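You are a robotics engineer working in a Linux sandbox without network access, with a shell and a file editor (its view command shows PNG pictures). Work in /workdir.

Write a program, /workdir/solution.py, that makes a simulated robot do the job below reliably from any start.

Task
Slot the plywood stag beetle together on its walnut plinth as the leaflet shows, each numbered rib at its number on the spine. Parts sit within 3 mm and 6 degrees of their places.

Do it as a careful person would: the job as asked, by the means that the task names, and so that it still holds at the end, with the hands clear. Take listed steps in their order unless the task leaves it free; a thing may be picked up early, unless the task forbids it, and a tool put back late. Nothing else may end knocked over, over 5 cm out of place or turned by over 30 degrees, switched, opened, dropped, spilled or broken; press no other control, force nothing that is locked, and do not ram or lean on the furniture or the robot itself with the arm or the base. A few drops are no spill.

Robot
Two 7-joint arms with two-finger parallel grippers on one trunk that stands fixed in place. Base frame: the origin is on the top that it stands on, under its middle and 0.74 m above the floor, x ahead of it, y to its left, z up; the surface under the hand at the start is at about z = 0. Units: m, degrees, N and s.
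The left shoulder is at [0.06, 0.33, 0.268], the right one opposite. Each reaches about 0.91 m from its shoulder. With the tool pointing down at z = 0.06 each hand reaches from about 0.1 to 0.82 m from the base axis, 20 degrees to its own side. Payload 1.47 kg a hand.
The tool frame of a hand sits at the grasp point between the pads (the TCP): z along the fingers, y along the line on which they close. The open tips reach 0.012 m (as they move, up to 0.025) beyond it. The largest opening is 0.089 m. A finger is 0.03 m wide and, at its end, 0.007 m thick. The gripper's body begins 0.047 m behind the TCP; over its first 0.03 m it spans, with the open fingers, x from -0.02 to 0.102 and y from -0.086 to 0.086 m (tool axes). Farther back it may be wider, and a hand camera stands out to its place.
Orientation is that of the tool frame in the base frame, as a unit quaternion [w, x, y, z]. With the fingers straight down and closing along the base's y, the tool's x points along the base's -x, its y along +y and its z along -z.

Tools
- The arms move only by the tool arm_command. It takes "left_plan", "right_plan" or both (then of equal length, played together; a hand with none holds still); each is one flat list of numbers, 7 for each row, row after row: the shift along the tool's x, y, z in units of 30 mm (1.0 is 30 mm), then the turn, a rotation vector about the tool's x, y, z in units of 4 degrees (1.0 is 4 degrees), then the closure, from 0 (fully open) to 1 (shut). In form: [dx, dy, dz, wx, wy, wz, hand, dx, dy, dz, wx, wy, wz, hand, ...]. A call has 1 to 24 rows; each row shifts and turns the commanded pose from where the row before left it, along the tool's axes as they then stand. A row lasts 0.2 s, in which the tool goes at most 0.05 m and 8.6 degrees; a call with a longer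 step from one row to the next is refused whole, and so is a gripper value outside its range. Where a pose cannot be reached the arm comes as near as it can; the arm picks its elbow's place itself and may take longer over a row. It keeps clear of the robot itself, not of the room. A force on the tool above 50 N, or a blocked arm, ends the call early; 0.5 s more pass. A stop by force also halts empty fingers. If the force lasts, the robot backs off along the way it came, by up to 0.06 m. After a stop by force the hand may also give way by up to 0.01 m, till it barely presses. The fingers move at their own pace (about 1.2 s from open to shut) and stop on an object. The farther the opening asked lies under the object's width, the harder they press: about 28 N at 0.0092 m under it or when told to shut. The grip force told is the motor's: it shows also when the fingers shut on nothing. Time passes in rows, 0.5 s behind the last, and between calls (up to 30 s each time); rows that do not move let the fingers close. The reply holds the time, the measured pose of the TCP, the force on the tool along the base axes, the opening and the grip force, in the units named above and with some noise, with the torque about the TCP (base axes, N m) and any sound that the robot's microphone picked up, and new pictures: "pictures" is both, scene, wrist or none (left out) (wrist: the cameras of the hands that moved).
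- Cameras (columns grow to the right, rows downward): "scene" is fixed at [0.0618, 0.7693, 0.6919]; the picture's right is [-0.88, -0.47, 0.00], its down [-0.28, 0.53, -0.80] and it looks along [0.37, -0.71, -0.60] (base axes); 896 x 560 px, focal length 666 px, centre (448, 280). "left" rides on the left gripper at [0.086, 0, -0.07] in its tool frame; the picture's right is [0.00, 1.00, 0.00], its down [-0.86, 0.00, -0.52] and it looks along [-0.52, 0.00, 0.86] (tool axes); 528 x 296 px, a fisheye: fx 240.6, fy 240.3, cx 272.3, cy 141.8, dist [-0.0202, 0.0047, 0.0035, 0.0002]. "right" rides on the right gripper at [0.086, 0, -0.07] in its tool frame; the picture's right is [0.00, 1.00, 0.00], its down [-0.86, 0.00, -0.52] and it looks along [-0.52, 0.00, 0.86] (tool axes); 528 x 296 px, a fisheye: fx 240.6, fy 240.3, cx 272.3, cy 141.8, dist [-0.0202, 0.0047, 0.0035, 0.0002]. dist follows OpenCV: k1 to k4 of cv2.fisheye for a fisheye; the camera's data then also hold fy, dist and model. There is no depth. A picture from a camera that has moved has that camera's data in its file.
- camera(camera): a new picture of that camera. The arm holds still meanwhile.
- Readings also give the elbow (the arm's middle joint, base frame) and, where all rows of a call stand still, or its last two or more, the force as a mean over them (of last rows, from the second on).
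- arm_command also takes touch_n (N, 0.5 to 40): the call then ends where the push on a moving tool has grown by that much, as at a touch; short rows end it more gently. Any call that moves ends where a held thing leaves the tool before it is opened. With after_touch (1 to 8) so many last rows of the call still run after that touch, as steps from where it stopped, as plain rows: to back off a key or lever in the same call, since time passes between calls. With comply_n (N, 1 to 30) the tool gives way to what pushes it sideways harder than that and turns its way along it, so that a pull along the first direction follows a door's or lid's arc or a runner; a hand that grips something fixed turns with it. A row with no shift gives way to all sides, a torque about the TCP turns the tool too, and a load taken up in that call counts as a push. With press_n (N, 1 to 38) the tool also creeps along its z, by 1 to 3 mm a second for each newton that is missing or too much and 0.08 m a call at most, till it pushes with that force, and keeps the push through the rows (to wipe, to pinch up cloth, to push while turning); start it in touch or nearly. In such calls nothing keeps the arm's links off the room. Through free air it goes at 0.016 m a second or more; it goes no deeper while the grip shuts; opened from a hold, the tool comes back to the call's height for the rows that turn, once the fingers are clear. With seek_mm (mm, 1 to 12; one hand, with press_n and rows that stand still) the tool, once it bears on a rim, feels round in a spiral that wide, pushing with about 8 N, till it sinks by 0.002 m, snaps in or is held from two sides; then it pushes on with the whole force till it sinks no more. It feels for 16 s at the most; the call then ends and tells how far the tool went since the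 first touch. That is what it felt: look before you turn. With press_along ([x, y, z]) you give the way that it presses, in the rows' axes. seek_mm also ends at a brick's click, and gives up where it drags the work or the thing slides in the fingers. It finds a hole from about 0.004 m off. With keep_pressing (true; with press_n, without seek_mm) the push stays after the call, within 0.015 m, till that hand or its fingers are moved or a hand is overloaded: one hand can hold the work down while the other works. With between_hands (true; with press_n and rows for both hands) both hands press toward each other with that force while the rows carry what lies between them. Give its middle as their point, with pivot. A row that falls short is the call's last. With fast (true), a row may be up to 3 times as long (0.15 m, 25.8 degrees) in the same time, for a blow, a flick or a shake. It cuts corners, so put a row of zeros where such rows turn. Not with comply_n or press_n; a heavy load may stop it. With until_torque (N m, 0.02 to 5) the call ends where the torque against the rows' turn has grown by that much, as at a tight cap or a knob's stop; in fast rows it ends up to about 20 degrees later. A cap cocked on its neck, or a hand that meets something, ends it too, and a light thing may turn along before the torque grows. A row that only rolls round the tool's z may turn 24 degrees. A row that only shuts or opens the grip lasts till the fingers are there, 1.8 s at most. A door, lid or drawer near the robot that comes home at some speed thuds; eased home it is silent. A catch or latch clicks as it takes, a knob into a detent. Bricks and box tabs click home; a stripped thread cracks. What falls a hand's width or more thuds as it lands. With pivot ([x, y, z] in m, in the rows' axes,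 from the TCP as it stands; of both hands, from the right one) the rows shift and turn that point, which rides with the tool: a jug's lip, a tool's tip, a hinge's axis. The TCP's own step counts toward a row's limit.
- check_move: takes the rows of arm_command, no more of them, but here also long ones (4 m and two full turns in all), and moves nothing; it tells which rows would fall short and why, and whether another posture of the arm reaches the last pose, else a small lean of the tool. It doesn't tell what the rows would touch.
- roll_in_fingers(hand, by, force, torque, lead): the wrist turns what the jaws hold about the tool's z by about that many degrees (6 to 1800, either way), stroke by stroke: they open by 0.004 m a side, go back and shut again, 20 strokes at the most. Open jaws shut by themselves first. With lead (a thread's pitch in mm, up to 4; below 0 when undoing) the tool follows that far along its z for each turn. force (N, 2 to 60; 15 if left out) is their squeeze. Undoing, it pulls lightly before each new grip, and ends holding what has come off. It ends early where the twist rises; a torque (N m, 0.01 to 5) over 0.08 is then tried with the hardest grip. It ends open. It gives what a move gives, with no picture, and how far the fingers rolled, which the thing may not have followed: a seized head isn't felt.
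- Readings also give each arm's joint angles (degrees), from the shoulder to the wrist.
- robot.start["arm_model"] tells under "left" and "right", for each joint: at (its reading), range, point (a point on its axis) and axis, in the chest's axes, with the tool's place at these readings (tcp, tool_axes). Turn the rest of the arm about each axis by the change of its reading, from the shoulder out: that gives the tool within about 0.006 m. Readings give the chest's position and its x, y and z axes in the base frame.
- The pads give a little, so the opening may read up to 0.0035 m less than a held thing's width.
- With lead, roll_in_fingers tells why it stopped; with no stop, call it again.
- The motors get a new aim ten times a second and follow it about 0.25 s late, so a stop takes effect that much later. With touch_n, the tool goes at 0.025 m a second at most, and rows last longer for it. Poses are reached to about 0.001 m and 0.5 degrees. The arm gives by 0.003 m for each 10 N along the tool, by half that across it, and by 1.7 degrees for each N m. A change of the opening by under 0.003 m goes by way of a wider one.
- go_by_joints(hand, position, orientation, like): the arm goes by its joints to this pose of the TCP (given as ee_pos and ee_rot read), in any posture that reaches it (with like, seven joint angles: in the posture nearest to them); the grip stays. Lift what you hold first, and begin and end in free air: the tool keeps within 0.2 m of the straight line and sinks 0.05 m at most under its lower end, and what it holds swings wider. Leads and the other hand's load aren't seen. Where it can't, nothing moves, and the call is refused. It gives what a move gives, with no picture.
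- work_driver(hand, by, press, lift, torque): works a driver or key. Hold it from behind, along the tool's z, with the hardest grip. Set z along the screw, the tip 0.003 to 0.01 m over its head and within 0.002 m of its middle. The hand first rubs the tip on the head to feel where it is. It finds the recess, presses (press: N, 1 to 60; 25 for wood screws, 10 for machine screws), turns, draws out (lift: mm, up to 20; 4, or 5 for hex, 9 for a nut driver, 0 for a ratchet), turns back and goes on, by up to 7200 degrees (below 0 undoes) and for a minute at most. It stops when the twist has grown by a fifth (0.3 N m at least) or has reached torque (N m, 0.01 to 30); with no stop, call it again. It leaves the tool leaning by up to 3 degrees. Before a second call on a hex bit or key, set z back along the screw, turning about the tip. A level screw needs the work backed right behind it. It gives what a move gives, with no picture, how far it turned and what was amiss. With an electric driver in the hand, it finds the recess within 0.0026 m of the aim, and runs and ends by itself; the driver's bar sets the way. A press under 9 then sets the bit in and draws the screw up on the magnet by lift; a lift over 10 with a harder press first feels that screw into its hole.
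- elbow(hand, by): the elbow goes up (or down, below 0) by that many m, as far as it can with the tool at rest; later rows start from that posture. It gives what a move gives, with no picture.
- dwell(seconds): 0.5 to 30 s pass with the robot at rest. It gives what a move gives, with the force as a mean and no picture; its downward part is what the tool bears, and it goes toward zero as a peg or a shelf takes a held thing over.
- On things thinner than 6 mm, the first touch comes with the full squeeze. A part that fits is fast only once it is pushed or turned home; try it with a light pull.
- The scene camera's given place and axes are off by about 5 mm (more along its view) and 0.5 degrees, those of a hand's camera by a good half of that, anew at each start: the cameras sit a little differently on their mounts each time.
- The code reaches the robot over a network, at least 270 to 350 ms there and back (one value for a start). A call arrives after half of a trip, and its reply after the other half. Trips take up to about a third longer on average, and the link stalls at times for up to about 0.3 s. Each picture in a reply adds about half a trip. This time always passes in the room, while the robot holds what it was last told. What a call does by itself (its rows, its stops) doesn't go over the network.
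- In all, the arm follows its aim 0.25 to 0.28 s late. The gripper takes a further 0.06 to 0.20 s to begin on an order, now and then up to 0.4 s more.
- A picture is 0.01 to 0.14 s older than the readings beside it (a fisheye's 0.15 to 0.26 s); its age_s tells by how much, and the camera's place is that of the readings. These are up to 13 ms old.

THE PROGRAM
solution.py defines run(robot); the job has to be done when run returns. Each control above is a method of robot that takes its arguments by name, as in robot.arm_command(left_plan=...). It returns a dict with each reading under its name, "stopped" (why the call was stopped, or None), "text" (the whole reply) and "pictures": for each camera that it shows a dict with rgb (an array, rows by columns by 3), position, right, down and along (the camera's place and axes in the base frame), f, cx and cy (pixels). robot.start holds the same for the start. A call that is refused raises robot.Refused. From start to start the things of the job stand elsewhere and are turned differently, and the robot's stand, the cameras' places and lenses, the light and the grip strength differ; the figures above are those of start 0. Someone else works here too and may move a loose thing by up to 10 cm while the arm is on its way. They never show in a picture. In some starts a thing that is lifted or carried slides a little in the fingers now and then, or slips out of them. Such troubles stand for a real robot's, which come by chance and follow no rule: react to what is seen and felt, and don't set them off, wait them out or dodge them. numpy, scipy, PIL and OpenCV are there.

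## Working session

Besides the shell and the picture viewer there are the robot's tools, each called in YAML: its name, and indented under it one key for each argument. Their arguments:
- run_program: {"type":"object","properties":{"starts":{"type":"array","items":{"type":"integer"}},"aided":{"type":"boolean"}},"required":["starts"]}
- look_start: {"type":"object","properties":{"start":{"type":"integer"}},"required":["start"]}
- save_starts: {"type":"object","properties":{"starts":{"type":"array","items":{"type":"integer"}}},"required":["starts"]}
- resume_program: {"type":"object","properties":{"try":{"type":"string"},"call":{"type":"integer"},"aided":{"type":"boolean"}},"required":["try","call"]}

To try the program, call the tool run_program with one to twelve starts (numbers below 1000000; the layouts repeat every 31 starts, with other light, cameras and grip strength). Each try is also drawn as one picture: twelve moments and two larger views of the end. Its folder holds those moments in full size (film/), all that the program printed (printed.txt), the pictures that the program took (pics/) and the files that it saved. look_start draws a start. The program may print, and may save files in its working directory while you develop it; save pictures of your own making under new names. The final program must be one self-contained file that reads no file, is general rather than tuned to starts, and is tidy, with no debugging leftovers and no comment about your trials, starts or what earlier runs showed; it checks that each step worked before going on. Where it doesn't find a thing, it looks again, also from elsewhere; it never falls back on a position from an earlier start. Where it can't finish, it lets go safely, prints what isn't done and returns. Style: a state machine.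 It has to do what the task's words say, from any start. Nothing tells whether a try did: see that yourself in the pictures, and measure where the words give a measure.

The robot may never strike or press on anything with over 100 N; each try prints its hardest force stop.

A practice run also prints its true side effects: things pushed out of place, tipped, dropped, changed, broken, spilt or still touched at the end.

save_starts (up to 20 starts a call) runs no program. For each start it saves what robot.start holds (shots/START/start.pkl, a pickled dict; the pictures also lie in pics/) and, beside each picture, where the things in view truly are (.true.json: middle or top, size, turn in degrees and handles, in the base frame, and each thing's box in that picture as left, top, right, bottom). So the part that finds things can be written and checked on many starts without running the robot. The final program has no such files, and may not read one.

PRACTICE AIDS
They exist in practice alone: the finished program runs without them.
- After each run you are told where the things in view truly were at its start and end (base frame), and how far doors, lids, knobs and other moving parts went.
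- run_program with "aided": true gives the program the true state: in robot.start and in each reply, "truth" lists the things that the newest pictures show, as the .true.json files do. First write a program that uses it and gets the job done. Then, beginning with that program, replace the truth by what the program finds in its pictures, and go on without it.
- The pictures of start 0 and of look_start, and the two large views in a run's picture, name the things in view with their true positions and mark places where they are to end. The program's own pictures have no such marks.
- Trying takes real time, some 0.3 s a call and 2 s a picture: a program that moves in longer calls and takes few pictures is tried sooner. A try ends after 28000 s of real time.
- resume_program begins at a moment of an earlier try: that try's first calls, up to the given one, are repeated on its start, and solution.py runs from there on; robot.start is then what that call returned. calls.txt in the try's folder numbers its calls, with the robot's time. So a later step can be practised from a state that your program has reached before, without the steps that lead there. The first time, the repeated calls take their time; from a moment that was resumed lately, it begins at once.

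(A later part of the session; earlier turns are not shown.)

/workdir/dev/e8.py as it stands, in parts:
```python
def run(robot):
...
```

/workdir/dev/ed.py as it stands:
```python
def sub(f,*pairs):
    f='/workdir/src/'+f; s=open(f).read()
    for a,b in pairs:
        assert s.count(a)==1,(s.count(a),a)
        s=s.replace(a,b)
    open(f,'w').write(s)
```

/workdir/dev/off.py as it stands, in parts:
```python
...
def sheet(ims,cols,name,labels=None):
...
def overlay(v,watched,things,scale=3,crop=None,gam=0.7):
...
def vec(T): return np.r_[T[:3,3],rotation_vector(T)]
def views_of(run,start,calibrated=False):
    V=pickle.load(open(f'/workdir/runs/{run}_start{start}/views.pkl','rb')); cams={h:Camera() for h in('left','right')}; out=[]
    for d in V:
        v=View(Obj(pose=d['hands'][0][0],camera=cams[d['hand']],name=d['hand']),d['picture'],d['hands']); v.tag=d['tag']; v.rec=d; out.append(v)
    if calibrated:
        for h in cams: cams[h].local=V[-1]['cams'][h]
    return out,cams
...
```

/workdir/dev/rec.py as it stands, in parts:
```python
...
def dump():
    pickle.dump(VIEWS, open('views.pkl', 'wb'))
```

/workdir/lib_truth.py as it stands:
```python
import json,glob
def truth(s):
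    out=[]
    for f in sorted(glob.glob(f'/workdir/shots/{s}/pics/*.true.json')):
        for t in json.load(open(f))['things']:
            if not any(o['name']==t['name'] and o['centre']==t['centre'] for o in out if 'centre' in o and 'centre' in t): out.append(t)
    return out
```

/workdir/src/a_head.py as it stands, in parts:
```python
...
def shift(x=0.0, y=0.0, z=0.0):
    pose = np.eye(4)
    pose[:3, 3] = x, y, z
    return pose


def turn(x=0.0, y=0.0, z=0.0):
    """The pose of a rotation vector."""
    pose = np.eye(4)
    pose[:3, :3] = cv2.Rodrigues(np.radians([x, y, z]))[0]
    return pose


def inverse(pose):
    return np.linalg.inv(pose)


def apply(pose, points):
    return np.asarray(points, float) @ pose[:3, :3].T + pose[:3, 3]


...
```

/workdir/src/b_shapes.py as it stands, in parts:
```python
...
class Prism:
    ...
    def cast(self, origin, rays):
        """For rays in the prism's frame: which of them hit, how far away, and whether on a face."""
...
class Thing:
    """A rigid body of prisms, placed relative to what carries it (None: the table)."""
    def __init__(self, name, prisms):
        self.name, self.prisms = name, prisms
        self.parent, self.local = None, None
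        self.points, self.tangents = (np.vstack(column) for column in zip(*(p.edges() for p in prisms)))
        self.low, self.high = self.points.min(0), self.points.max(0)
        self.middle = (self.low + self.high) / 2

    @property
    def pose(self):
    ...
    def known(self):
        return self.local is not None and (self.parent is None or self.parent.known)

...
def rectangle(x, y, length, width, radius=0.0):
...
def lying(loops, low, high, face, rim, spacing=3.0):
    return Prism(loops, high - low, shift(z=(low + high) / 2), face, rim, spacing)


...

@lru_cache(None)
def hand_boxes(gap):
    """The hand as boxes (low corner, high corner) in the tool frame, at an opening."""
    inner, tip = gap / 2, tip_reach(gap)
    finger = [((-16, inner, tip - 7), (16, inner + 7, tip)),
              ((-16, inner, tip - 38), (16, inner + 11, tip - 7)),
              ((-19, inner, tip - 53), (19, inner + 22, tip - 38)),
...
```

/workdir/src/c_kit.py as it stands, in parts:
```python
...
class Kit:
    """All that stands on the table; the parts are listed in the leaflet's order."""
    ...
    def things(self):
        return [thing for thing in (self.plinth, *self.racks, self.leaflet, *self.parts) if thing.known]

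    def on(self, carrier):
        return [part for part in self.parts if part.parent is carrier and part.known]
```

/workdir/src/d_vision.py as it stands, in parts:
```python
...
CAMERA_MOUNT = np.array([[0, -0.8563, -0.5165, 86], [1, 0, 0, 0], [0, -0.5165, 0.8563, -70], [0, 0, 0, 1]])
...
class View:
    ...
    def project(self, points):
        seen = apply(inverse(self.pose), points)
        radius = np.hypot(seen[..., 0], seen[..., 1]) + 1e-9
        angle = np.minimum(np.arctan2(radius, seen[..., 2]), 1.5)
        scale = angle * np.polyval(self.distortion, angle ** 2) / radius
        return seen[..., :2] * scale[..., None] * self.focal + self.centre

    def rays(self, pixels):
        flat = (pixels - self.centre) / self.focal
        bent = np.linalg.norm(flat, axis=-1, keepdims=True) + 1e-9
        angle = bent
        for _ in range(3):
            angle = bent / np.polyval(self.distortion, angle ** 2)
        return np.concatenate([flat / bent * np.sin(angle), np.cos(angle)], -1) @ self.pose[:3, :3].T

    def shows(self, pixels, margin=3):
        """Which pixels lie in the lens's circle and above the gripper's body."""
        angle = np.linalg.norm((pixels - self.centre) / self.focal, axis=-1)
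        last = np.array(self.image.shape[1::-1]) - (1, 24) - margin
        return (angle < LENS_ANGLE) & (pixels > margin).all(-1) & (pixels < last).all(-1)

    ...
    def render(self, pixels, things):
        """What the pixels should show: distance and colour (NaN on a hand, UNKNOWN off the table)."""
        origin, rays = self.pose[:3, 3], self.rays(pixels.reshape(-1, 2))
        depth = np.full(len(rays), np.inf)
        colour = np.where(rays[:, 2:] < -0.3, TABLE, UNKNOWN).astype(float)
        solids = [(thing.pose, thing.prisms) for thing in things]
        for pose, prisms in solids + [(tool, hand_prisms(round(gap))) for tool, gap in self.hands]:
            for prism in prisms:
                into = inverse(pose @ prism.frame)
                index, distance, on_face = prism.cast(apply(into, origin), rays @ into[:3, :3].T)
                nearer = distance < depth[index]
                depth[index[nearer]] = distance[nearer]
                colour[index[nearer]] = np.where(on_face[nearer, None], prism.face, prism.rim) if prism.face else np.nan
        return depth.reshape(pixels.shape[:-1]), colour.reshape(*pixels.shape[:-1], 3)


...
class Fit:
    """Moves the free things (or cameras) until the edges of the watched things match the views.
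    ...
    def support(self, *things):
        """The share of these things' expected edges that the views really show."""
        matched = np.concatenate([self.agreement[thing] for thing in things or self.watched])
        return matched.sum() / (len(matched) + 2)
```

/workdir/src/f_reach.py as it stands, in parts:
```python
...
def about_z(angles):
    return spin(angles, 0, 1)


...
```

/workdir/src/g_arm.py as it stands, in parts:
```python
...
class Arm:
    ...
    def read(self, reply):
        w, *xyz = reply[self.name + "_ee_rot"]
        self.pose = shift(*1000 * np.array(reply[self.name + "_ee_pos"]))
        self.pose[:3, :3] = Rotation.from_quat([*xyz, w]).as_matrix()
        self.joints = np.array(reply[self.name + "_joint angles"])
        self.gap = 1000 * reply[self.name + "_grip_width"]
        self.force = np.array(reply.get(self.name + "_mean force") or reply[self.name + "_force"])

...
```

View /workdir/pics/sv.png

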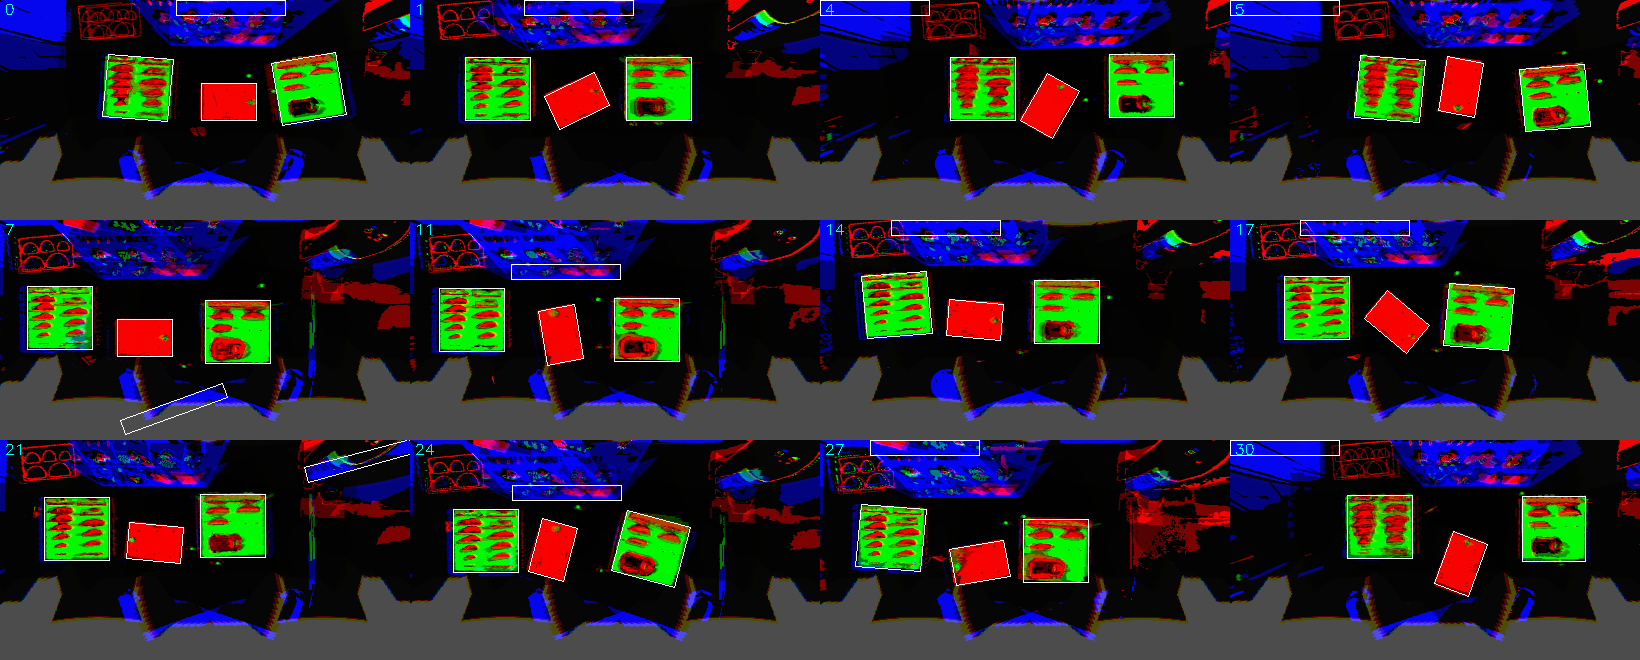

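```bash
cd /workdir && cat > src/e_survey.py <<'EOF'
# ---------------------------------------------------------------- finding things without a guess

CELL = 4
GRID = np.stack(np.meshgrid(np.arange(-200, 720, CELL), np.arange(-800, 840, CELL), indexing="ij"), -1).astype(float)


def tones(view):
    """Per pixel, as logarithms relative to the table: lightness, red over green, green over blue."""
    log = np.log(cv2.GaussianBlur(view.image, (3, 3), 0.7) + 6)
    tone = np.dstack([log[..., 1], log[..., 0] - log[..., 1], log[..., 1] - log[..., 2]])
    pixels = view.project(np.insert(GRID[75:180:3, 85:325:3], 2, 0, -1))
    column, row = pixels[view.shows(pixels)].astype(int).T
    table = tone[row, column]
    table = table[(table[:, 0] > 4.1) & (table[:, 1] + table[:, 2] < 0.12)]
    return np.moveaxis(tone - (np.median(table, axis=0) if len(table) else (5, -0.05, -0.03)), -1, 0)


def is_ply(light, red, yellow):
    return (red + yellow > 0.35) & (light > -0.15)


def is_walnut(light, red, yellow):
    return (red + yellow > 0.3) & (light < -0.15) & (light > -1.5) & (red > 0.22) & (red < 0.85)


def is_paper(light, red, yellow):
    return (red + yellow > 0.08) & (red < 0.4) & (light > -0.1)


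def is_yellow(light, red, yellow):
    return (yellow > 0.6) & (light > -0.6) & (red < 0.7)


def is_wood(light, red, yellow):
    return (red + yellow > 0.3) | (light < -0.9)


class Chart:
    """Views laid over a plan of the table, leaving out the hands and the things already known."""

    def __init__(self, views, things):
        self.views = views
        self.tones = [tones(view) for view in views]
        self.clear = [self.background(view, things) for view in views]

    @staticmethod
    def background(view, things):
        height, width = view.image.shape[:2]
        pixels = np.stack(np.meshgrid(np.arange(0.5, width, 2), np.arange(0.5, height, 2)), -1)
        clear = view.shows(pixels) & np.isinf(view.render(pixels, things)[0])
        return cv2.erode(cv2.resize(clear.astype(np.uint8), (width, height)), np.ones((5, 5))) > 0

    def plan(self, kind, height, unseen=0.0):
        """For each cell at this height, the share of the views that show this kind of colour there."""
        votes, counts = 0.1 * unseen, 0.1
        for view, tone, clear in zip(self.views, self.tones, self.clear):
            pixels = view.project(np.insert(GRID, 2, height, -1)).astype(np.float32)
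            layers = np.dstack([kind(*tone) & clear, clear]).astype(np.float32)
            layers = cv2.remap(layers, pixels, None, cv2.INTER_LINEAR)
            votes, counts = votes + layers[..., 0], counts + layers[..., 1]
        return votes / counts

    @staticmethod
    def peaks(score, apart, count):
        for _ in range(count):
            cell = np.unravel_index(score.argmax(), score.shape)
            if score[cell] > 0.02:
                yield cell
            score = np.where(np.linalg.norm(GRID - GRID[cell], axis=-1) < apart, 0, score)

    def rectangles(self, kind, thing, count):
        """The poses at which the top of a slab stands out best."""
        plan, angles, scores = self.plan(kind, thing.high[2], 0.3), range(-90, 90, 5), []
        offsets = CELL * np.stack(np.mgrid[-52:53, -52:53], -1)
        for angle in angles:
            outside = (np.abs(offsets @ about_z(angle)[:2, :2]) - thing.high[:2]).max(-1)
            zones = outside < 0, (outside < 0) & (outside > -20), (outside > 0) & (outside < 20)
            kernel = sum(weight * zone / zone.sum() for weight, zone in zip((0.5, 0.5, -0.7), zones))
            scores.append(cv2.filter2D(plan, -1, kernel, borderType=cv2.BORDER_CONSTANT))
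        best = np.argmax(scores, axis=0)
        return [shift(*GRID[cell]) @ turn(z=angles[best[cell]]) for cell in self.peaks(np.max(scores, 0), 150, count)]

    def leaflet_foot(self):
        """The middle of the line behind which paper begins."""
        plan = self.plan(is_paper, 0) * (GRID[..., 0] > 400) * (np.abs(GRID[..., 1]) < 560)
        kernel = np.outer([-1] * 5 + [0] + [1] * 5, np.ones(434 // CELL))
        return [shift(*GRID[cell]) for cell in self.peaks(cv2.filter2D(plan, -1, kernel), 60, 3)]

    def spots(self, kind, part, count):
        """Places where a lone patch of about the part's size shows, the plainest first."""
        plan, radius = self.plan(kind, 10), part.high[0] / CELL
        score = cv2.GaussianBlur(plan, (0, 0), 1 + radius / 3) - 1.5 * cv2.GaussianBlur(plan, (0, 0), 5 + radius)
        return [GRID[cell] for cell in self.peaks(score, 12 + part.high[0], count)]

EOF
cat > dev/t7.py <<'EOF'
exec(open('/workdir/dev/off.py').read())
from lib_truth import truth
def settle(kit,views,thing,poses,sigma,reach=(8,3,2)):
    res=[]
    for P in poses:
        thing.local=P
        f=Fit(views,kit.things(),[thing]+kit.on(thing),{thing:sigma}).run(reach); res.append((f.support(),thing.local))
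    res.sort(key=lambda r:-r[0]); thing.local=res[0][1]; return np.array([r[0] for r in res])
def central(V,P): return min(V,key=lambda v:np.linalg.norm(v.project(P[:3,3])-(270,100)))
ims=[];lab=[]
for s in (0,1,4,5,7,11,14,17,21,24,27,30):
    V,c=views_of('012',s); t=time.time(); kit=Kit(); S=V[:4]
    T={}
    for v in V:
        for x in v.rec['truth'] or []: T.setdefault(x['name'],x)
    ch=Chart(S,[])
    print('start',s)
    cand=ch.rectangles(is_ply,kit.racks[0],2); cand.sort(key=lambda P:-P[1,3])
    for r,P in zip(kit.racks,cand):
        print('  ',r.name,settle(kit,[central(S,P)],r,[P@turn(z=a) for a in(0,90,180,270)],(5,5,2,0,0,3),(6,2)),vec(r.local))
    P=ch.rectangles(is_walnut,kit.plinth,1)[0]
    print('   plinth',settle(kit,[central(S,P)],kit.plinth,[P,P@turn(z=180)],(5,5,2,0,0,3),(6,2)),vec(kit.plinth.local),T['walnut plinth']['centre'],T['walnut plinth']['yaw'])
    ch=Chart(S,kit.things())
    print('   leaflet',settle(kit,S,kit.leaflet,ch.leaflet_foot(),(6,15,0,0,1,2),(14,4,2)),vec(kit.leaflet.local))
    for b in (kit.plinth,*kit.racks): b.local[2,3]=0
    f=Fit(S,kit.things(),[kit.plinth,*kit.racks],{**{b:(3,3,0,0,0,1) for b in (kit.plinth,*kit.racks)},**{k:(3,3,4,.3,.3,.3) for k in c.values()}}).run((5,2)); print('   joint',f.support())
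    ch=Chart(S,kit.things())
    e=ch.spots(is_yellow,kit.eyes[0],4); print('   eyes',e)
    for k,p in zip(kit.eyes,e): k.local=shift(*p)
    ch=Chart(S,kit.things())
    print('   neck',ch.spots(is_wood,kit.neck,4),T.get('neck piece',{}).get('centre'),'%.1f s'%(time.time()-t))
    im=np.ascontiguousarray((np.dstack([ch.plan(is_wood,10),ch.plan(is_yellow,10),ch.plan(is_paper,0,1)])*255).astype(np.uint8))
    ims.append(im[::-1,::-1]); lab.append(s)
sheet(ims,4,'sv',lab)
EOF
python dev/t7.py | sed 's/array//g'
```

```text
start 0
   rack of the ribs [0.95 0.25 0.14 0.12] [366.17 293.47   2.25  -0.    -0.   -92.59]
   rack of the spine [0.84 0.23 0.12 0.09] [ 365.77 -395.33   -6.65    0.      0.    -81.37]
   plinth [0.94 0.7 ] [310.53 -73.4   -2.03  -0.    -0.   -91.26] [0.31, -0.072, 0.012] -91.0
   leaflet [0.51 0.35 0.33] [532.25 -58.15   0.7    0.     0.53  -1.82]
   joint 0.9814724524622136
   eyes [([ 416., -156.]), ([ 356., -252.])]
   neck [([ 12., 136.]), ([184.,  52.]), ([ 496., -664.]), ([  20., -100.])] [0.189, 0.055, 0.012] 10.9 s
start 1
   rack of the ribs [0.91 0.19 0.14 0.13] [362.45 485.63   7.36  -0.    -0.   -90.12]
   rack of the spine [0.73 0.18 0.12 0.09] [ 362.78 -154.67    5.66    0.      0.    -89.92]
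   plinth [0.98 0.74] [316.88 172.16   5.81   0.     0.   -66.18] [0.318, 0.172, 0.012] -66.0
   leaflet [0.58 0.46 0.31] [526.73 149.9    1.29   0.     0.97   2.98]
   joint 0.9735278227984873
   eyes [([ 228., -152.]), ([220., -56.])]
   neck [([  8., 136.]), ([ 16., -96.]), ([ 12., 100.]), ([ 540., -448.])] [0.602, 0.431, 0.012] 9.9 s
start 4
   rack of the ribs [0.8  0.14 0.14 0.12] [365.34 190.22  -0.41  -0.    -0.   -90.06]
   rack of the spine [0.76 0.27 0.12 0.11] [ 373.6  -448.29   -0.36    0.      0.    -89.14]
   plinth [0.95 0.7 ] [293.45 -81.19  -0.83   0.     0.   -30.18] [0.293, -0.083, 0.012] -30.0
   leaflet [0.78 0.61 0.55] [ 525.04 -172.28    0.82    0.      0.62    1.25]
   joint 0.9633333333333334
   eyes [([ 388., -604.]), ([ 320., -228.])]
   neck [([ 20., -92.]), ([512., 232.]), ([ 16., 136.]), ([ 20., 100.])] [0.522, 0.232, 0.012] 9.5 s
start 5
   rack of the ribs [0.81 0.18 0.14 0.13] [365.02 198.46  -4.04  -0.    -0.   -96.04]
   rack of the spine [0.82 0.23 0.12 0.1 ] [ 329.55 -459.88    2.21    0.      0.    -82.74]
   plinth [0.98 0.75] [374.35 -86.02   2.41   0.     0.   172.55] [0.374, -0.088, 0.012] 172.0
   leaflet [0.7  0.48 0.47] [ 531.82 -154.12    0.88    0.      0.66    1.32]
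   joint 0.9808371154815936
   eyes [([ 508., -500.]), ([ 392., -640.])]
   neck [([  12., -132.]), ([ 20., -96.]), ([ 212., -108.]), ([ 20., 100.])] [0.211, -0.11, 0.012] 9.4 s
start 7
   rack of the ribs [0.91 0.28 0.16 0.13] [326.48 600.3    0.25   0.     0.   -89.79]
   rack of the spine [0.79 0.33 0.23 0.17] [ 272.81 -110.12   -0.81   -0.     -0.    -90.46]
   plinth [0.93 0.74] [247.85 264.47   1.12   0.     0.   -89.42] [0.244, 0.264, 0.012] -90.0
   leaflet [0.68 0.62 0.43] [481.89 224.22   0.18   0.     0.14  -0.48]
   joint 0.9583808437856328
   eyes [([ 456., -208.]), ([136., 104.])]
   neck [([  16., -132.]), ([ 16., 140.]), ([608.,  92.]), ([152., 500.])] [0.149, 0.497, 0.012] 9.4 s
start 11
   rack of the ribs [0.87 0.24 0.16 0.15] [317.18 592.17   0.78  -0.    -0.   -90.6 ]
   rack of the spine [0.69 0.3  0.21 0.16] [ 281.97 -108.3    -1.95   -0.     -0.    -91.27]
   plinth [0.97 0.73] [259.32 238.31   1.75   0.     0.    11.25] [0.258, 0.239, 0.012] 12.0
   leaflet [0.6  0.41 0.41] [482.26 233.56  -0.17   0.    -0.13  -0.29]
   joint 0.952835485682201
   eyes [([400.,  88.]), ([208.,  72.])]
   neck [([ 12., 132.]), ([  12., -136.]), ([568., 568.]), ([16., 96.])] [0.068, 0.505, 0.012] 9.8 s
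start 14
   rack of the ribs [0.9  0.2  0.2  0.19] [379.99 532.05   5.41   0.     0.   -86.11]
   rack of the spine [0.73 0.18 0.12 0.08] [ 350.09 -145.85    0.38   -0.     -0.    -91.2 ]
   plinth [0.89 0.64] [321.63 221.4    3.25  -0.    -0.   -93.27] [0.317, 0.218, 0.012] -93.0
   leaflet [0.63 0.46 0.42] [535.35 187.6    0.5    0.     0.38  -0.32]
   joint 0.929769392033543
   eyes [([188.,  32.]), ([ 412., -316.])]
   neck [([  12., -136.]), ([ 12., 140.]), ([  20., -100.]), ([ 20., 104.])] [0.146, 0.217, 0.012] 10.0 s
start 17
   rack of the ribs [0.87 0.15 0.15 0.13] [366.35 490.62   1.2    0.     0.   -88.88]
   rack of the spine [0.71 0.2  0.12 0.07] [ 333.69 -156.91   -0.91   -0.     -0.    -95.05]
   plinth [0.98 0.75] [ 312.23  171.92    3.25   -0.     -0.   -131.14] [0.312, 0.172, 0.012] -131.0
   leaflet [0.76 0.61 0.59] [530.2  201.27   1.17   0.     0.88   0.73]
   joint 0.9348302300109529
   eyes [([508., -72.]), ([200.,   8.]), ([192.,  24.])]
   neck [([ 12., 136.]), ([  12., -140.]), ([  20., -104.]), ([ 20., 100.])] [0.165, 0.347, 0.012] 9.8 s
start 21
   rack of the ribs [0.92 0.22 0.18 0.13] [362.72 535.16  -5.77   0.     0.   -89.74]
   rack of the spine [0.75 0.17 0.12 0.12] [378.48 -94.15  -5.53   0.     0.   -88.15]
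   plinth [0.96 0.71] [306.96 221.04  -3.1    0.     0.    83.68] [0.307, 0.221, 0.012] 84.0
   leaflet [0.66 0.45 0.44] [530.47 228.68   0.79   0.     0.6   -0.6 ]
   joint 0.9857868020304569
   eyes [([224., -32.]), ([284.,  72.])]
   neck [([ 12., 132.]), ([  12., -132.]), ([436., 708.]), ([20., 96.])] [0.434, 0.706, 0.012] 9.9 s
start 24
   rack of the ribs [0.9  0.22 0.13 0.13] [315.85 536.84  -1.07   0.     0.   -89.87]
   rack of the spine [0.78 0.31 0.22 0.17] [ 280.42 -124.64   -0.21   -0.     -0.   -104.84]
   plinth [0.98 0.72] [280.39 271.08  -0.8    0.     0.   -15.96] [0.277, 0.269, 0.012] -16.0
   leaflet [0.54 0.28 0.25] [480.44 225.65   0.65   0.     0.49  -0.65]
   joint 0.9778812572759022
   eyes [([196.,  72.]), ([452., 164.]), ([384., 696.]), ([360., 692.])]
   neck [([  8., 136.]), ([  12., -132.]), ([372., 696.]), ([ 16., 100.])] [0.37, 0.694, 0.012] 9.6 s
start 27
   rack of the ribs [0.87 0.24 0.13 0.1 ] [327.98 555.76  -3.74  -0.    -0.   -92.03]
   rack of the spine [0.73 0.32 0.19 0.16] [ 275.7  -110.29    1.03   -0.     -0.    -92.31]
   plinth [0.93 0.68] [229.05 200.9   -1.46   0.     0.   100.92] [0.228, 0.197, 0.012] 101.0
   leaflet [0.79 0.64 0.56] [486.86 252.02  -0.19   0.    -0.14  -0.2 ]
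   joint 0.9400113186191285
   eyes [([388.,  92.]), ([412.,  20.]), ([ 296., -404.]), ([ 276., -404.])]
   neck [([  8., 136.]), ([  12., -136.]), ([ 12., 100.]), ([  20., -100.])] [0.241, 0.369, 0.012] 9.0 s
start 30
   rack of the ribs [0.8  0.25 0.16 0.13] [371.38 244.93   4.55   0.     0.   -88.94]
   rack of the spine [0.79 0.24 0.1  0.07] [ 368.2  -459.93   -4.27   -0.     -0.    -90.38]
   plinth [0.91 0.63] [228.4  -78.15  -1.5    0.     0.   -20.15] [0.221, -0.076, 0.012] -20.0
   leaflet [0.66 0.44 0.42] [ 533.2  -145.96    0.97    0.      0.73   -0.57]
   joint 0.9793459552495697
   eyes [([ 508., -328.]), ([ 232., -480.])]
   neck [([ 20., 128.]), ([ 20., -96.]), ([600., 216.]), ([24., 92.])] [0.438, 0.037, 0.012] 9.2 s
```

View /workdir/pics/sv.png

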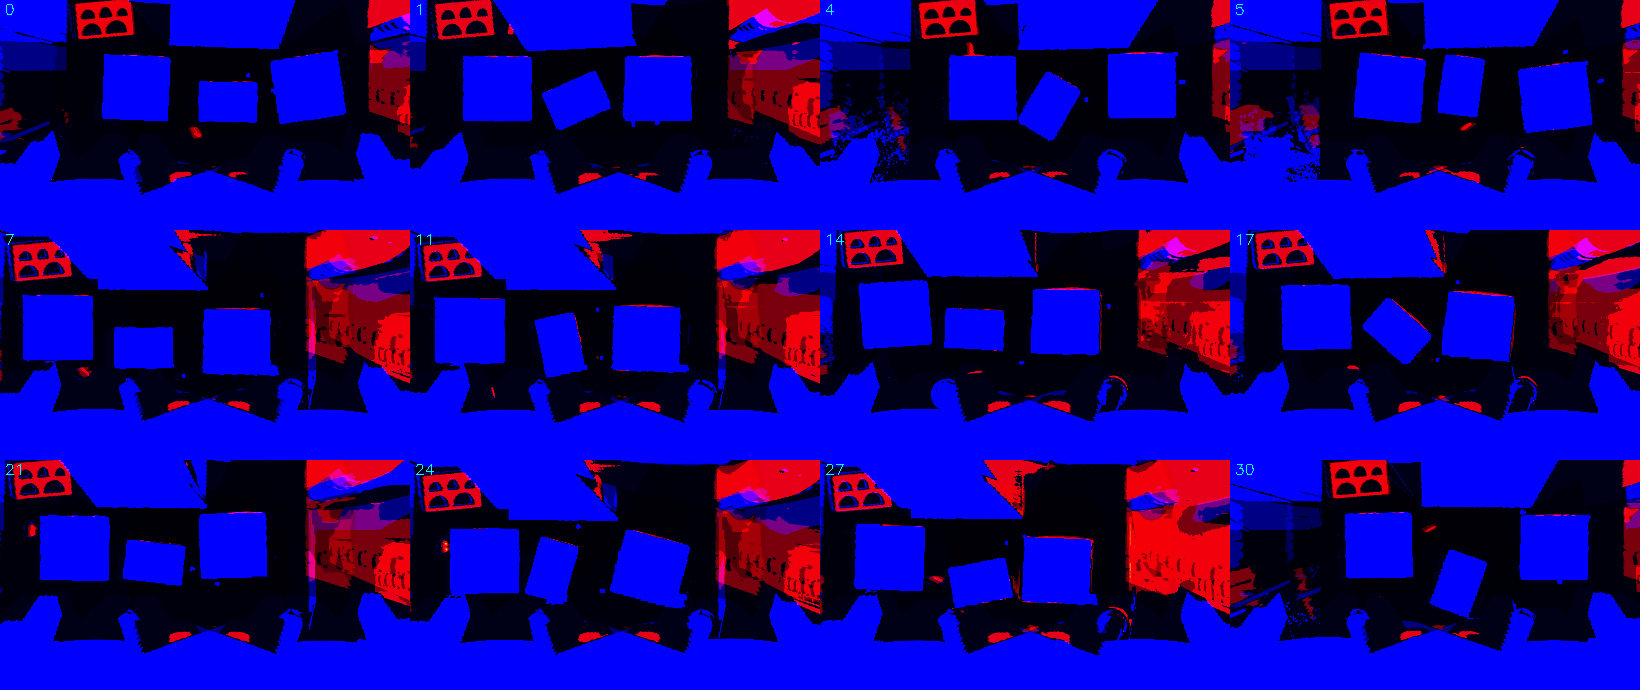

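```bash
cd /workdir && python - <<'EOF'
import sys; sys.path.insert(0,'dev')
from ed import sub
sub('d_vision.py',
('''@lru_cache(None)
def hand_prisms(gap):
    """The hand, a little enlarged, as something that hides things from a camera."""
    return [lying([rectangle(*(low + high)[:2] / 2, *(high - low)[:2] + (4, 1))], low[2], high[2] + 2, None, None)
            for low, high in hand_boxes(gap)[:-1]]
''','''@lru_cache(None)
def hand_shape(gap):
    """The hand, a little enlarged, as something that hides things from a camera."""
    return Thing("hand", [lying([rectangle(*(low + high)[:2] / 2, *(high - low)[:2] + (4, 1))],
                                low[2], high[2] + 2, None, None) for low, high in hand_boxes(gap)[:-1]])
'''),
('''        solids = [(thing.pose, thing.prisms) for thing in things]
        for pose, prisms in solids + [(tool, hand_prisms(round(gap))) for tool, gap in self.hands]:
            for prism in prisms:
                into = inverse(pose @ prism.frame)
                index, distance, on_face = prism.cast(apply(into, origin), rays @ into[:3, :3].T)
                nearer = distance < depth[index]
                depth[index[nearer]] = distance[nearer]
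                colour[index[nearer]] = np.where(on_face[nearer, None], prism.face, prism.rim) if prism.face else np.nan
''','''        hands = [(tool, hand_shape(round(gap))) for tool, gap in self.hands]
        for pose, thing in [(thing.pose, thing) for thing in things] + hands:
            toward = apply(pose, thing.middle) - origin
            near = np.flatnonzero(toward @ toward - np.maximum(rays @ toward, 0) ** 2 < thing.radius ** 2)
            for prism in thing.prisms if len(near) else ():
                into = inverse(pose @ prism.frame)
                index, distance, on_face = prism.cast(apply(into, origin), rays[near] @ into[:3, :3].T)
                nearer = distance < depth[near[index]]
                index = near[index[nearer]]
                depth[index] = distance[nearer]
                colour[index] = np.where(on_face[nearer, None], prism.face, prism.rim) if prism.face else np.nan
'''))
sub('b_shapes.py',('''        self.middle = (self.low + self.high) / 2
''','''        self.middle = (self.low + self.high) / 2
        self.radius = np.linalg.norm(self.high - self.middle) + 1
'''))
sub('e_survey.py',('''        return [GRID[cell] for cell in self.peaks(score, 12 + part.high[0], count)]''','''        for foot in ((60, 330), (60, -330), (0, 0)):
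            score[np.linalg.norm(GRID - foot, axis=-1) < 70] = 0
        return [GRID[cell] for cell in self.peaks(score, 12 + part.high[0], count)]'''))
EOF
cat > dev/t8.py <<'EOF'
exec(open('/workdir/dev/t7.py').read().split('ims=[]')[0])
ims=[];lab=[];out={}
for s in (0,1,4,5,7,11,14,17,21,24,27,30):
    V,c=views_of('012',s); t=time.time(); kit=Kit(); S=V[:4]
    T={}
    for v in V:
        for x in v.rec['truth'] or []: T.setdefault(x['name'],x)
    ch=Chart(S,[])
    print('start',s)
    cand=ch.rectangles(is_ply,kit.racks[0],2); cand.sort(key=lambda P:-P[1,3])
    for r,P in zip(kit.racks,cand): settle(kit,[central(S,P)],r,[P@turn(z=a) for a in(0,90,180,270)],(5,5,2,0,0,3),(6,2))
    P=ch.rectangles(is_walnut,kit.plinth,1)[0]
    settle(kit,[central(S,P)],kit.plinth,[P,P@turn(z=180)],(5,5,2,0,0,3),(6,2))
    for b in (kit.plinth,*kit.racks): b.local[2,3]=0
    f=Fit(V,kit.things(),[kit.plinth,*kit.racks],{**{b:(3,3,0,0,0,1) for b in (kit.plinth,*kit.racks)},**{k:(3,3,4,.3,.3,.3) for k in c.values()}}).run((8,3,2)); print('   joint',f.support(),len(V),vec(kit.plinth.local),T['walnut plinth']['centre'],[vec(inverse(CAMERA_MOUNT)@k.local) for k in c.values()])
    ch=Chart(S,kit.things())
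    print('   leaflet',settle(kit,S,kit.leaflet,ch.leaflet_foot(),(6,15,0,0,0,2),(14,4,2)),vec(kit.leaflet.local))
    ch=Chart(S,kit.things())
    e=ch.spots(is_yellow,kit.eyes[0],2)
    for k,p in zip(kit.eyes,e): print('   eye',settle(kit,S,k,[shift(*p)],(3,3,0,0,0,0),(4,2)),k.local[:2,3])
    ch=Chart(S,kit.things())
    res=[]
    for p in ch.spots(is_wood,kit.neck,16):
        res.append((settle(kit,S,kit.neck,[shift(*p)@turn(z=a) for a in range(0,180,30)],(6,6,0,0,0,12),(7,2))[0],len(res),kit.neck.local))
    res.sort(key=lambda r:-r[0]); kit.neck.local=res[0][2]
    print('   neck',[(round(float(r[0]),2),r[1]) for r in res[:3]],vec(kit.neck.local),T.get('neck piece',{}).get('centre'),T['neck piece']['yaw'],'%.1f s'%(time.time()-t))
    out[s]={t.name:t.local for t in kit.things() if t.parent is None}; out[s].update({h:k.local for h,k in c.items()})
    if s in (0,4,24): ims+=[overlay(v,[kit.leaflet,kit.neck,*kit.eyes],kit.things(),2) for v in (S[0],S[2])]
pickle.dump(out,open('dev/lay012.pkl','wb'))
sheet(ims,2,'sv')
EOF
python dev/t8.py | sed 's/array//g'
```

```text
start 0
   joint 0.9368874013865647 11 [309.74 -71.87   0.    -0.    -0.   -91.07] [0.31, -0.072, 0.012] [([-2.24, -0.33,  2.85, -0.09,  0.04,  0.07]), ([-0.91,  0.76, -6.57,  0.16, -0.19, -0.29])]
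   leaflet [0.82 0.63 0.58] [532.96 -56.38   0.     0.     0.    -0.76]
   eye [0.8] [ 414.51 -152.41]
   eye [0.86] [ 353.32 -253.51]
   neck [(0.96, 3), (0.82, 0), (0.81, 1)] [ 10.08 -95.64   0.     0.     0.    69.5 ] [0.189, 0.055, 0.012] 28.0 10.3 s
start 1
   joint 0.975093399750934 8 [317.66 172.08   0.     0.     0.   -66.12] [0.318, 0.172, 0.012] [([-0.06, -2.02,  7.08, -0.2 ,  0.03, -0.03]), ([-0.  , -2.  ,  5.54, -0.16, -0.06,  0.01])]
   leaflet [0.78 0.73 0.55] [525.8  159.89   0.     0.     0.     2.88]
   eye [0.28] [ 228.46 -151.97]
   eye [0.41] [223.69 -55.86]
   neck [(0.84, 1), (0.64, 2), (0.63, 13)] [  5.31 -90.59   0.     0.     0.    70.38] [0.602, 0.431, 0.012] 167.0 9.6 s
start 4
   joint 0.9530504644740145 11 [293.24 -83.38   0.     0.     0.   -30.32] [0.293, -0.083, 0.012] [([ 3.71,  1.23, -0.43, -0.17,  0.14, -0.09]), ([ 0.85, -1.28, -1.71, -0.19,  0.18,  0.1 ])]
   leaflet [0.8  0.58 0.58] [ 525.17 -176.7     0.      0.      0.      1.23]
   eye [0.7] [ 384.59 -608.18]
   eye [0.81] [ 318.16 -230.93]
   neck [(0.88, 10), (0.88, 3), (0.82, 0)] [ 620.56 -756.66    0.      0.      0.    108.78] [0.522, 0.232, 0.012] -175.0 9.7 s
start 5
   joint 0.9670459933617829 11 [373.74 -88.17   0.     0.     0.   172.46] [0.374, -0.088, 0.012] [([-1.17, -1.38, -3.99, -0.24, -0.04, -0.  ]), ([ 1.31, -1.15,  1.42, -0.23,  0.14,  0.05])]
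   leaflet [0.79 0.62 0.58] [ 531.25 -160.54    0.      0.      0.      1.36]
   eye [0.66] [ 507.63 -500.7 ]
   eye [0.62] [ 392.3  -643.33]
   neck [(0.96, 2), (0.8, 1), (0.64, 3)] [ 211.61 -110.07    0.      0.      0.    125.08] [0.211, -0.11, 0.012] -55.0 9.9 s
start 7
   joint 0.8548073180225769 7 [246.32 265.82   0.     0.     0.   -89.64] [0.244, 0.264, 0.012] [([-1.81,  0.12,  0.32, -0.07,  0.07,  0.18]), ([-0.76,  1.72, -2.4 , -0.01,  0.03,  0.07])]
   leaflet [0.72 0.47 0.42] [480.74 225.45   0.     0.     0.    -0.46]
   eye [0.76] [131.94 104.33]
   eye [0.88] [ 454.61 -208.62]
   neck [(0.95, 4), (0.94, 0), (0.94, 1)] [ 12.88 -96.9    0.     0.     0.    70.34] [0.149, 0.497, 0.012] 47.0 8.7 s
start 11
   joint 0.9347547974413646 6 [258.23 238.19   0.     0.     0.    11.52] [0.258, 0.239, 0.012] [([ 0.23,  1.06,  0.55, -0.16, -0.06, -0.32]), ([ 0.39, -2.06, -1.18, -0.16, -0.03, -0.07])]
   leaflet [0.73 0.55 0.53] [480.63 232.56   0.     0.     0.     0.22]
   eye [0.7] [400.2   87.54]
   eye [0.31] [207.36  72.85]
   neck [(0.96, 1), (0.93, 5), (0.86, 0)] [   0.75 -130.76    0.      0.      0.     71.47] [0.068, 0.505, 0.012] -163.0 8.9 s
start 14
   joint 0.9106889707967111 9 [317.04 218.42   0.    -0.    -0.   -93.1 ] [0.317, 0.218, 0.012] [([ 2.09,  1.17,  4.46, -0.46,  0.05, -0.23]), ([ 1.61,  0.02,  0.82, -0.31,  0.  , -0.19])]
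   leaflet [0.74 0.59 0.58] [529.95 196.7    0.     0.     0.    -0.1 ]
   eye [0.37] [184.18  31.29]
   eye [0.75] [ 407.41 -320.65]
   neck [(0.88, 0), (0.82, 1), (0.77, 2)] [  -4.25 -134.65    0.      0.      0.     69.89] [0.146, 0.217, 0.012] 95.0 9.5 s
start 17
   joint 0.931974921630094 8 [ 311.66  171.81    0.     -0.     -0.   -131.19] [0.312, 0.172, 0.012] [([-0.15,  1.79,  2.54,  0.17,  0.07, -0.01]), ([-2.67,  2.36, -1.51, -0.08,  0.36,  0.27])]
   leaflet [0.74 0.58 0.56] [529.12 202.79   0.     0.     0.     0.61]
   eye [0.68] [503.81 -72.16]
   eye [0.53] [195.94   8.56]
   neck [(0.93, 3), (0.91, 0), (0.74, 2)] [  9.96  97.25   0.     0.     0.   111.41] [0.165, 0.347, 0.012] 83.0 8.7 s
start 21
   joint 0.9371413667188315 10 [307.15 221.68   0.     0.     0.    83.49] [0.307, 0.221, 0.012] [([-0.32, -0.1 , -5.53,  0.05, -0.03,  0.23]), ([ 0.05,  0.12, -6.64, -0.27,  0.14,  0.02])]
   leaflet [0.76 0.6  0.57] [532.83 226.46   0.     0.     0.    -0.76]
   eye [0.8] [223.91 -32.13]
   eye [0.72] [282.86  71.3 ]
   neck [(0.93, 0), (0.93, 2), (0.91, 3)] [  0.01 126.56   0.     0.     0.   108.47] [0.434, 0.706, 0.012] -6.0 8.9 s
start 24
   joint 0.9730423620025674 6 [276.8  268.77   0.     0.     0.   -16.11] [0.277, 0.269, 0.012] [([ 1.44,  1.07, -1.28, -0.26,  0.12,  0.06]), ([-0.96, -2.94,  0.2 , -0.01,  0.02, -0.18])]
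   leaflet [0.71 0.68 0.4 ] [478.04 222.79   0.     0.     0.    -0.31]
   eye [0.36] [194.64  68.18]
   eye [0.89] [448.55 164.02]
   neck [(0.95, 2), (0.78, 5), (0.63, 3)] [369.86 693.01   0.     0.     0.     3.12] [0.37, 0.694, 0.012] 3.0 8.2 s
start 27
   joint 0.9097568121886903 9 [228.27 197.64   0.     0.     0.   100.96] [0.228, 0.197, 0.012] [([-1.13, -1.79, -4.91, -0.37,  0.39, -0.01]), ([-1.15, -2.3 ,  1.96, -0.11,  0.06, -0.02])]
   leaflet [0.75 0.7  0.55] [486.99 250.24   0.     0.     0.    -0.37]
   eye [0.53] [387.34  91.49]
   eye [0.47] [411.9   19.12]
   neck [(0.94, 1), (0.79, 2), (0.77, 4)] [  -4.5  -130.25    0.      0.      0.     70.32] [0.241, 0.369, 0.012] -117.0 9.0 s
start 30
   joint 0.9628368794326241 10 [221.4  -75.92   0.     0.     0.   -19.74] [0.221, -0.076, 0.012] [([ 0.07, -0.15,  4.74,  0.14,  0.01, -0.14]), ([-4.01,  2.99, -6.03, -0.24, -0.04, -0.48])]
   leaflet [0.78 0.61 0.6 ] [ 529.58 -138.72    0.      0.      0.     -0.02]
   eye [0.57] [ 503.56 -325.4 ]
   eye [0.23] [ 228.   -480.03]
   neck [(0.88, 6), (0.85, 1), (0.77, 8)] [438.59  37.38   0.     0.     0.   118.61] [0.438, 0.037, 0.012] 119.0 9.4 s
```

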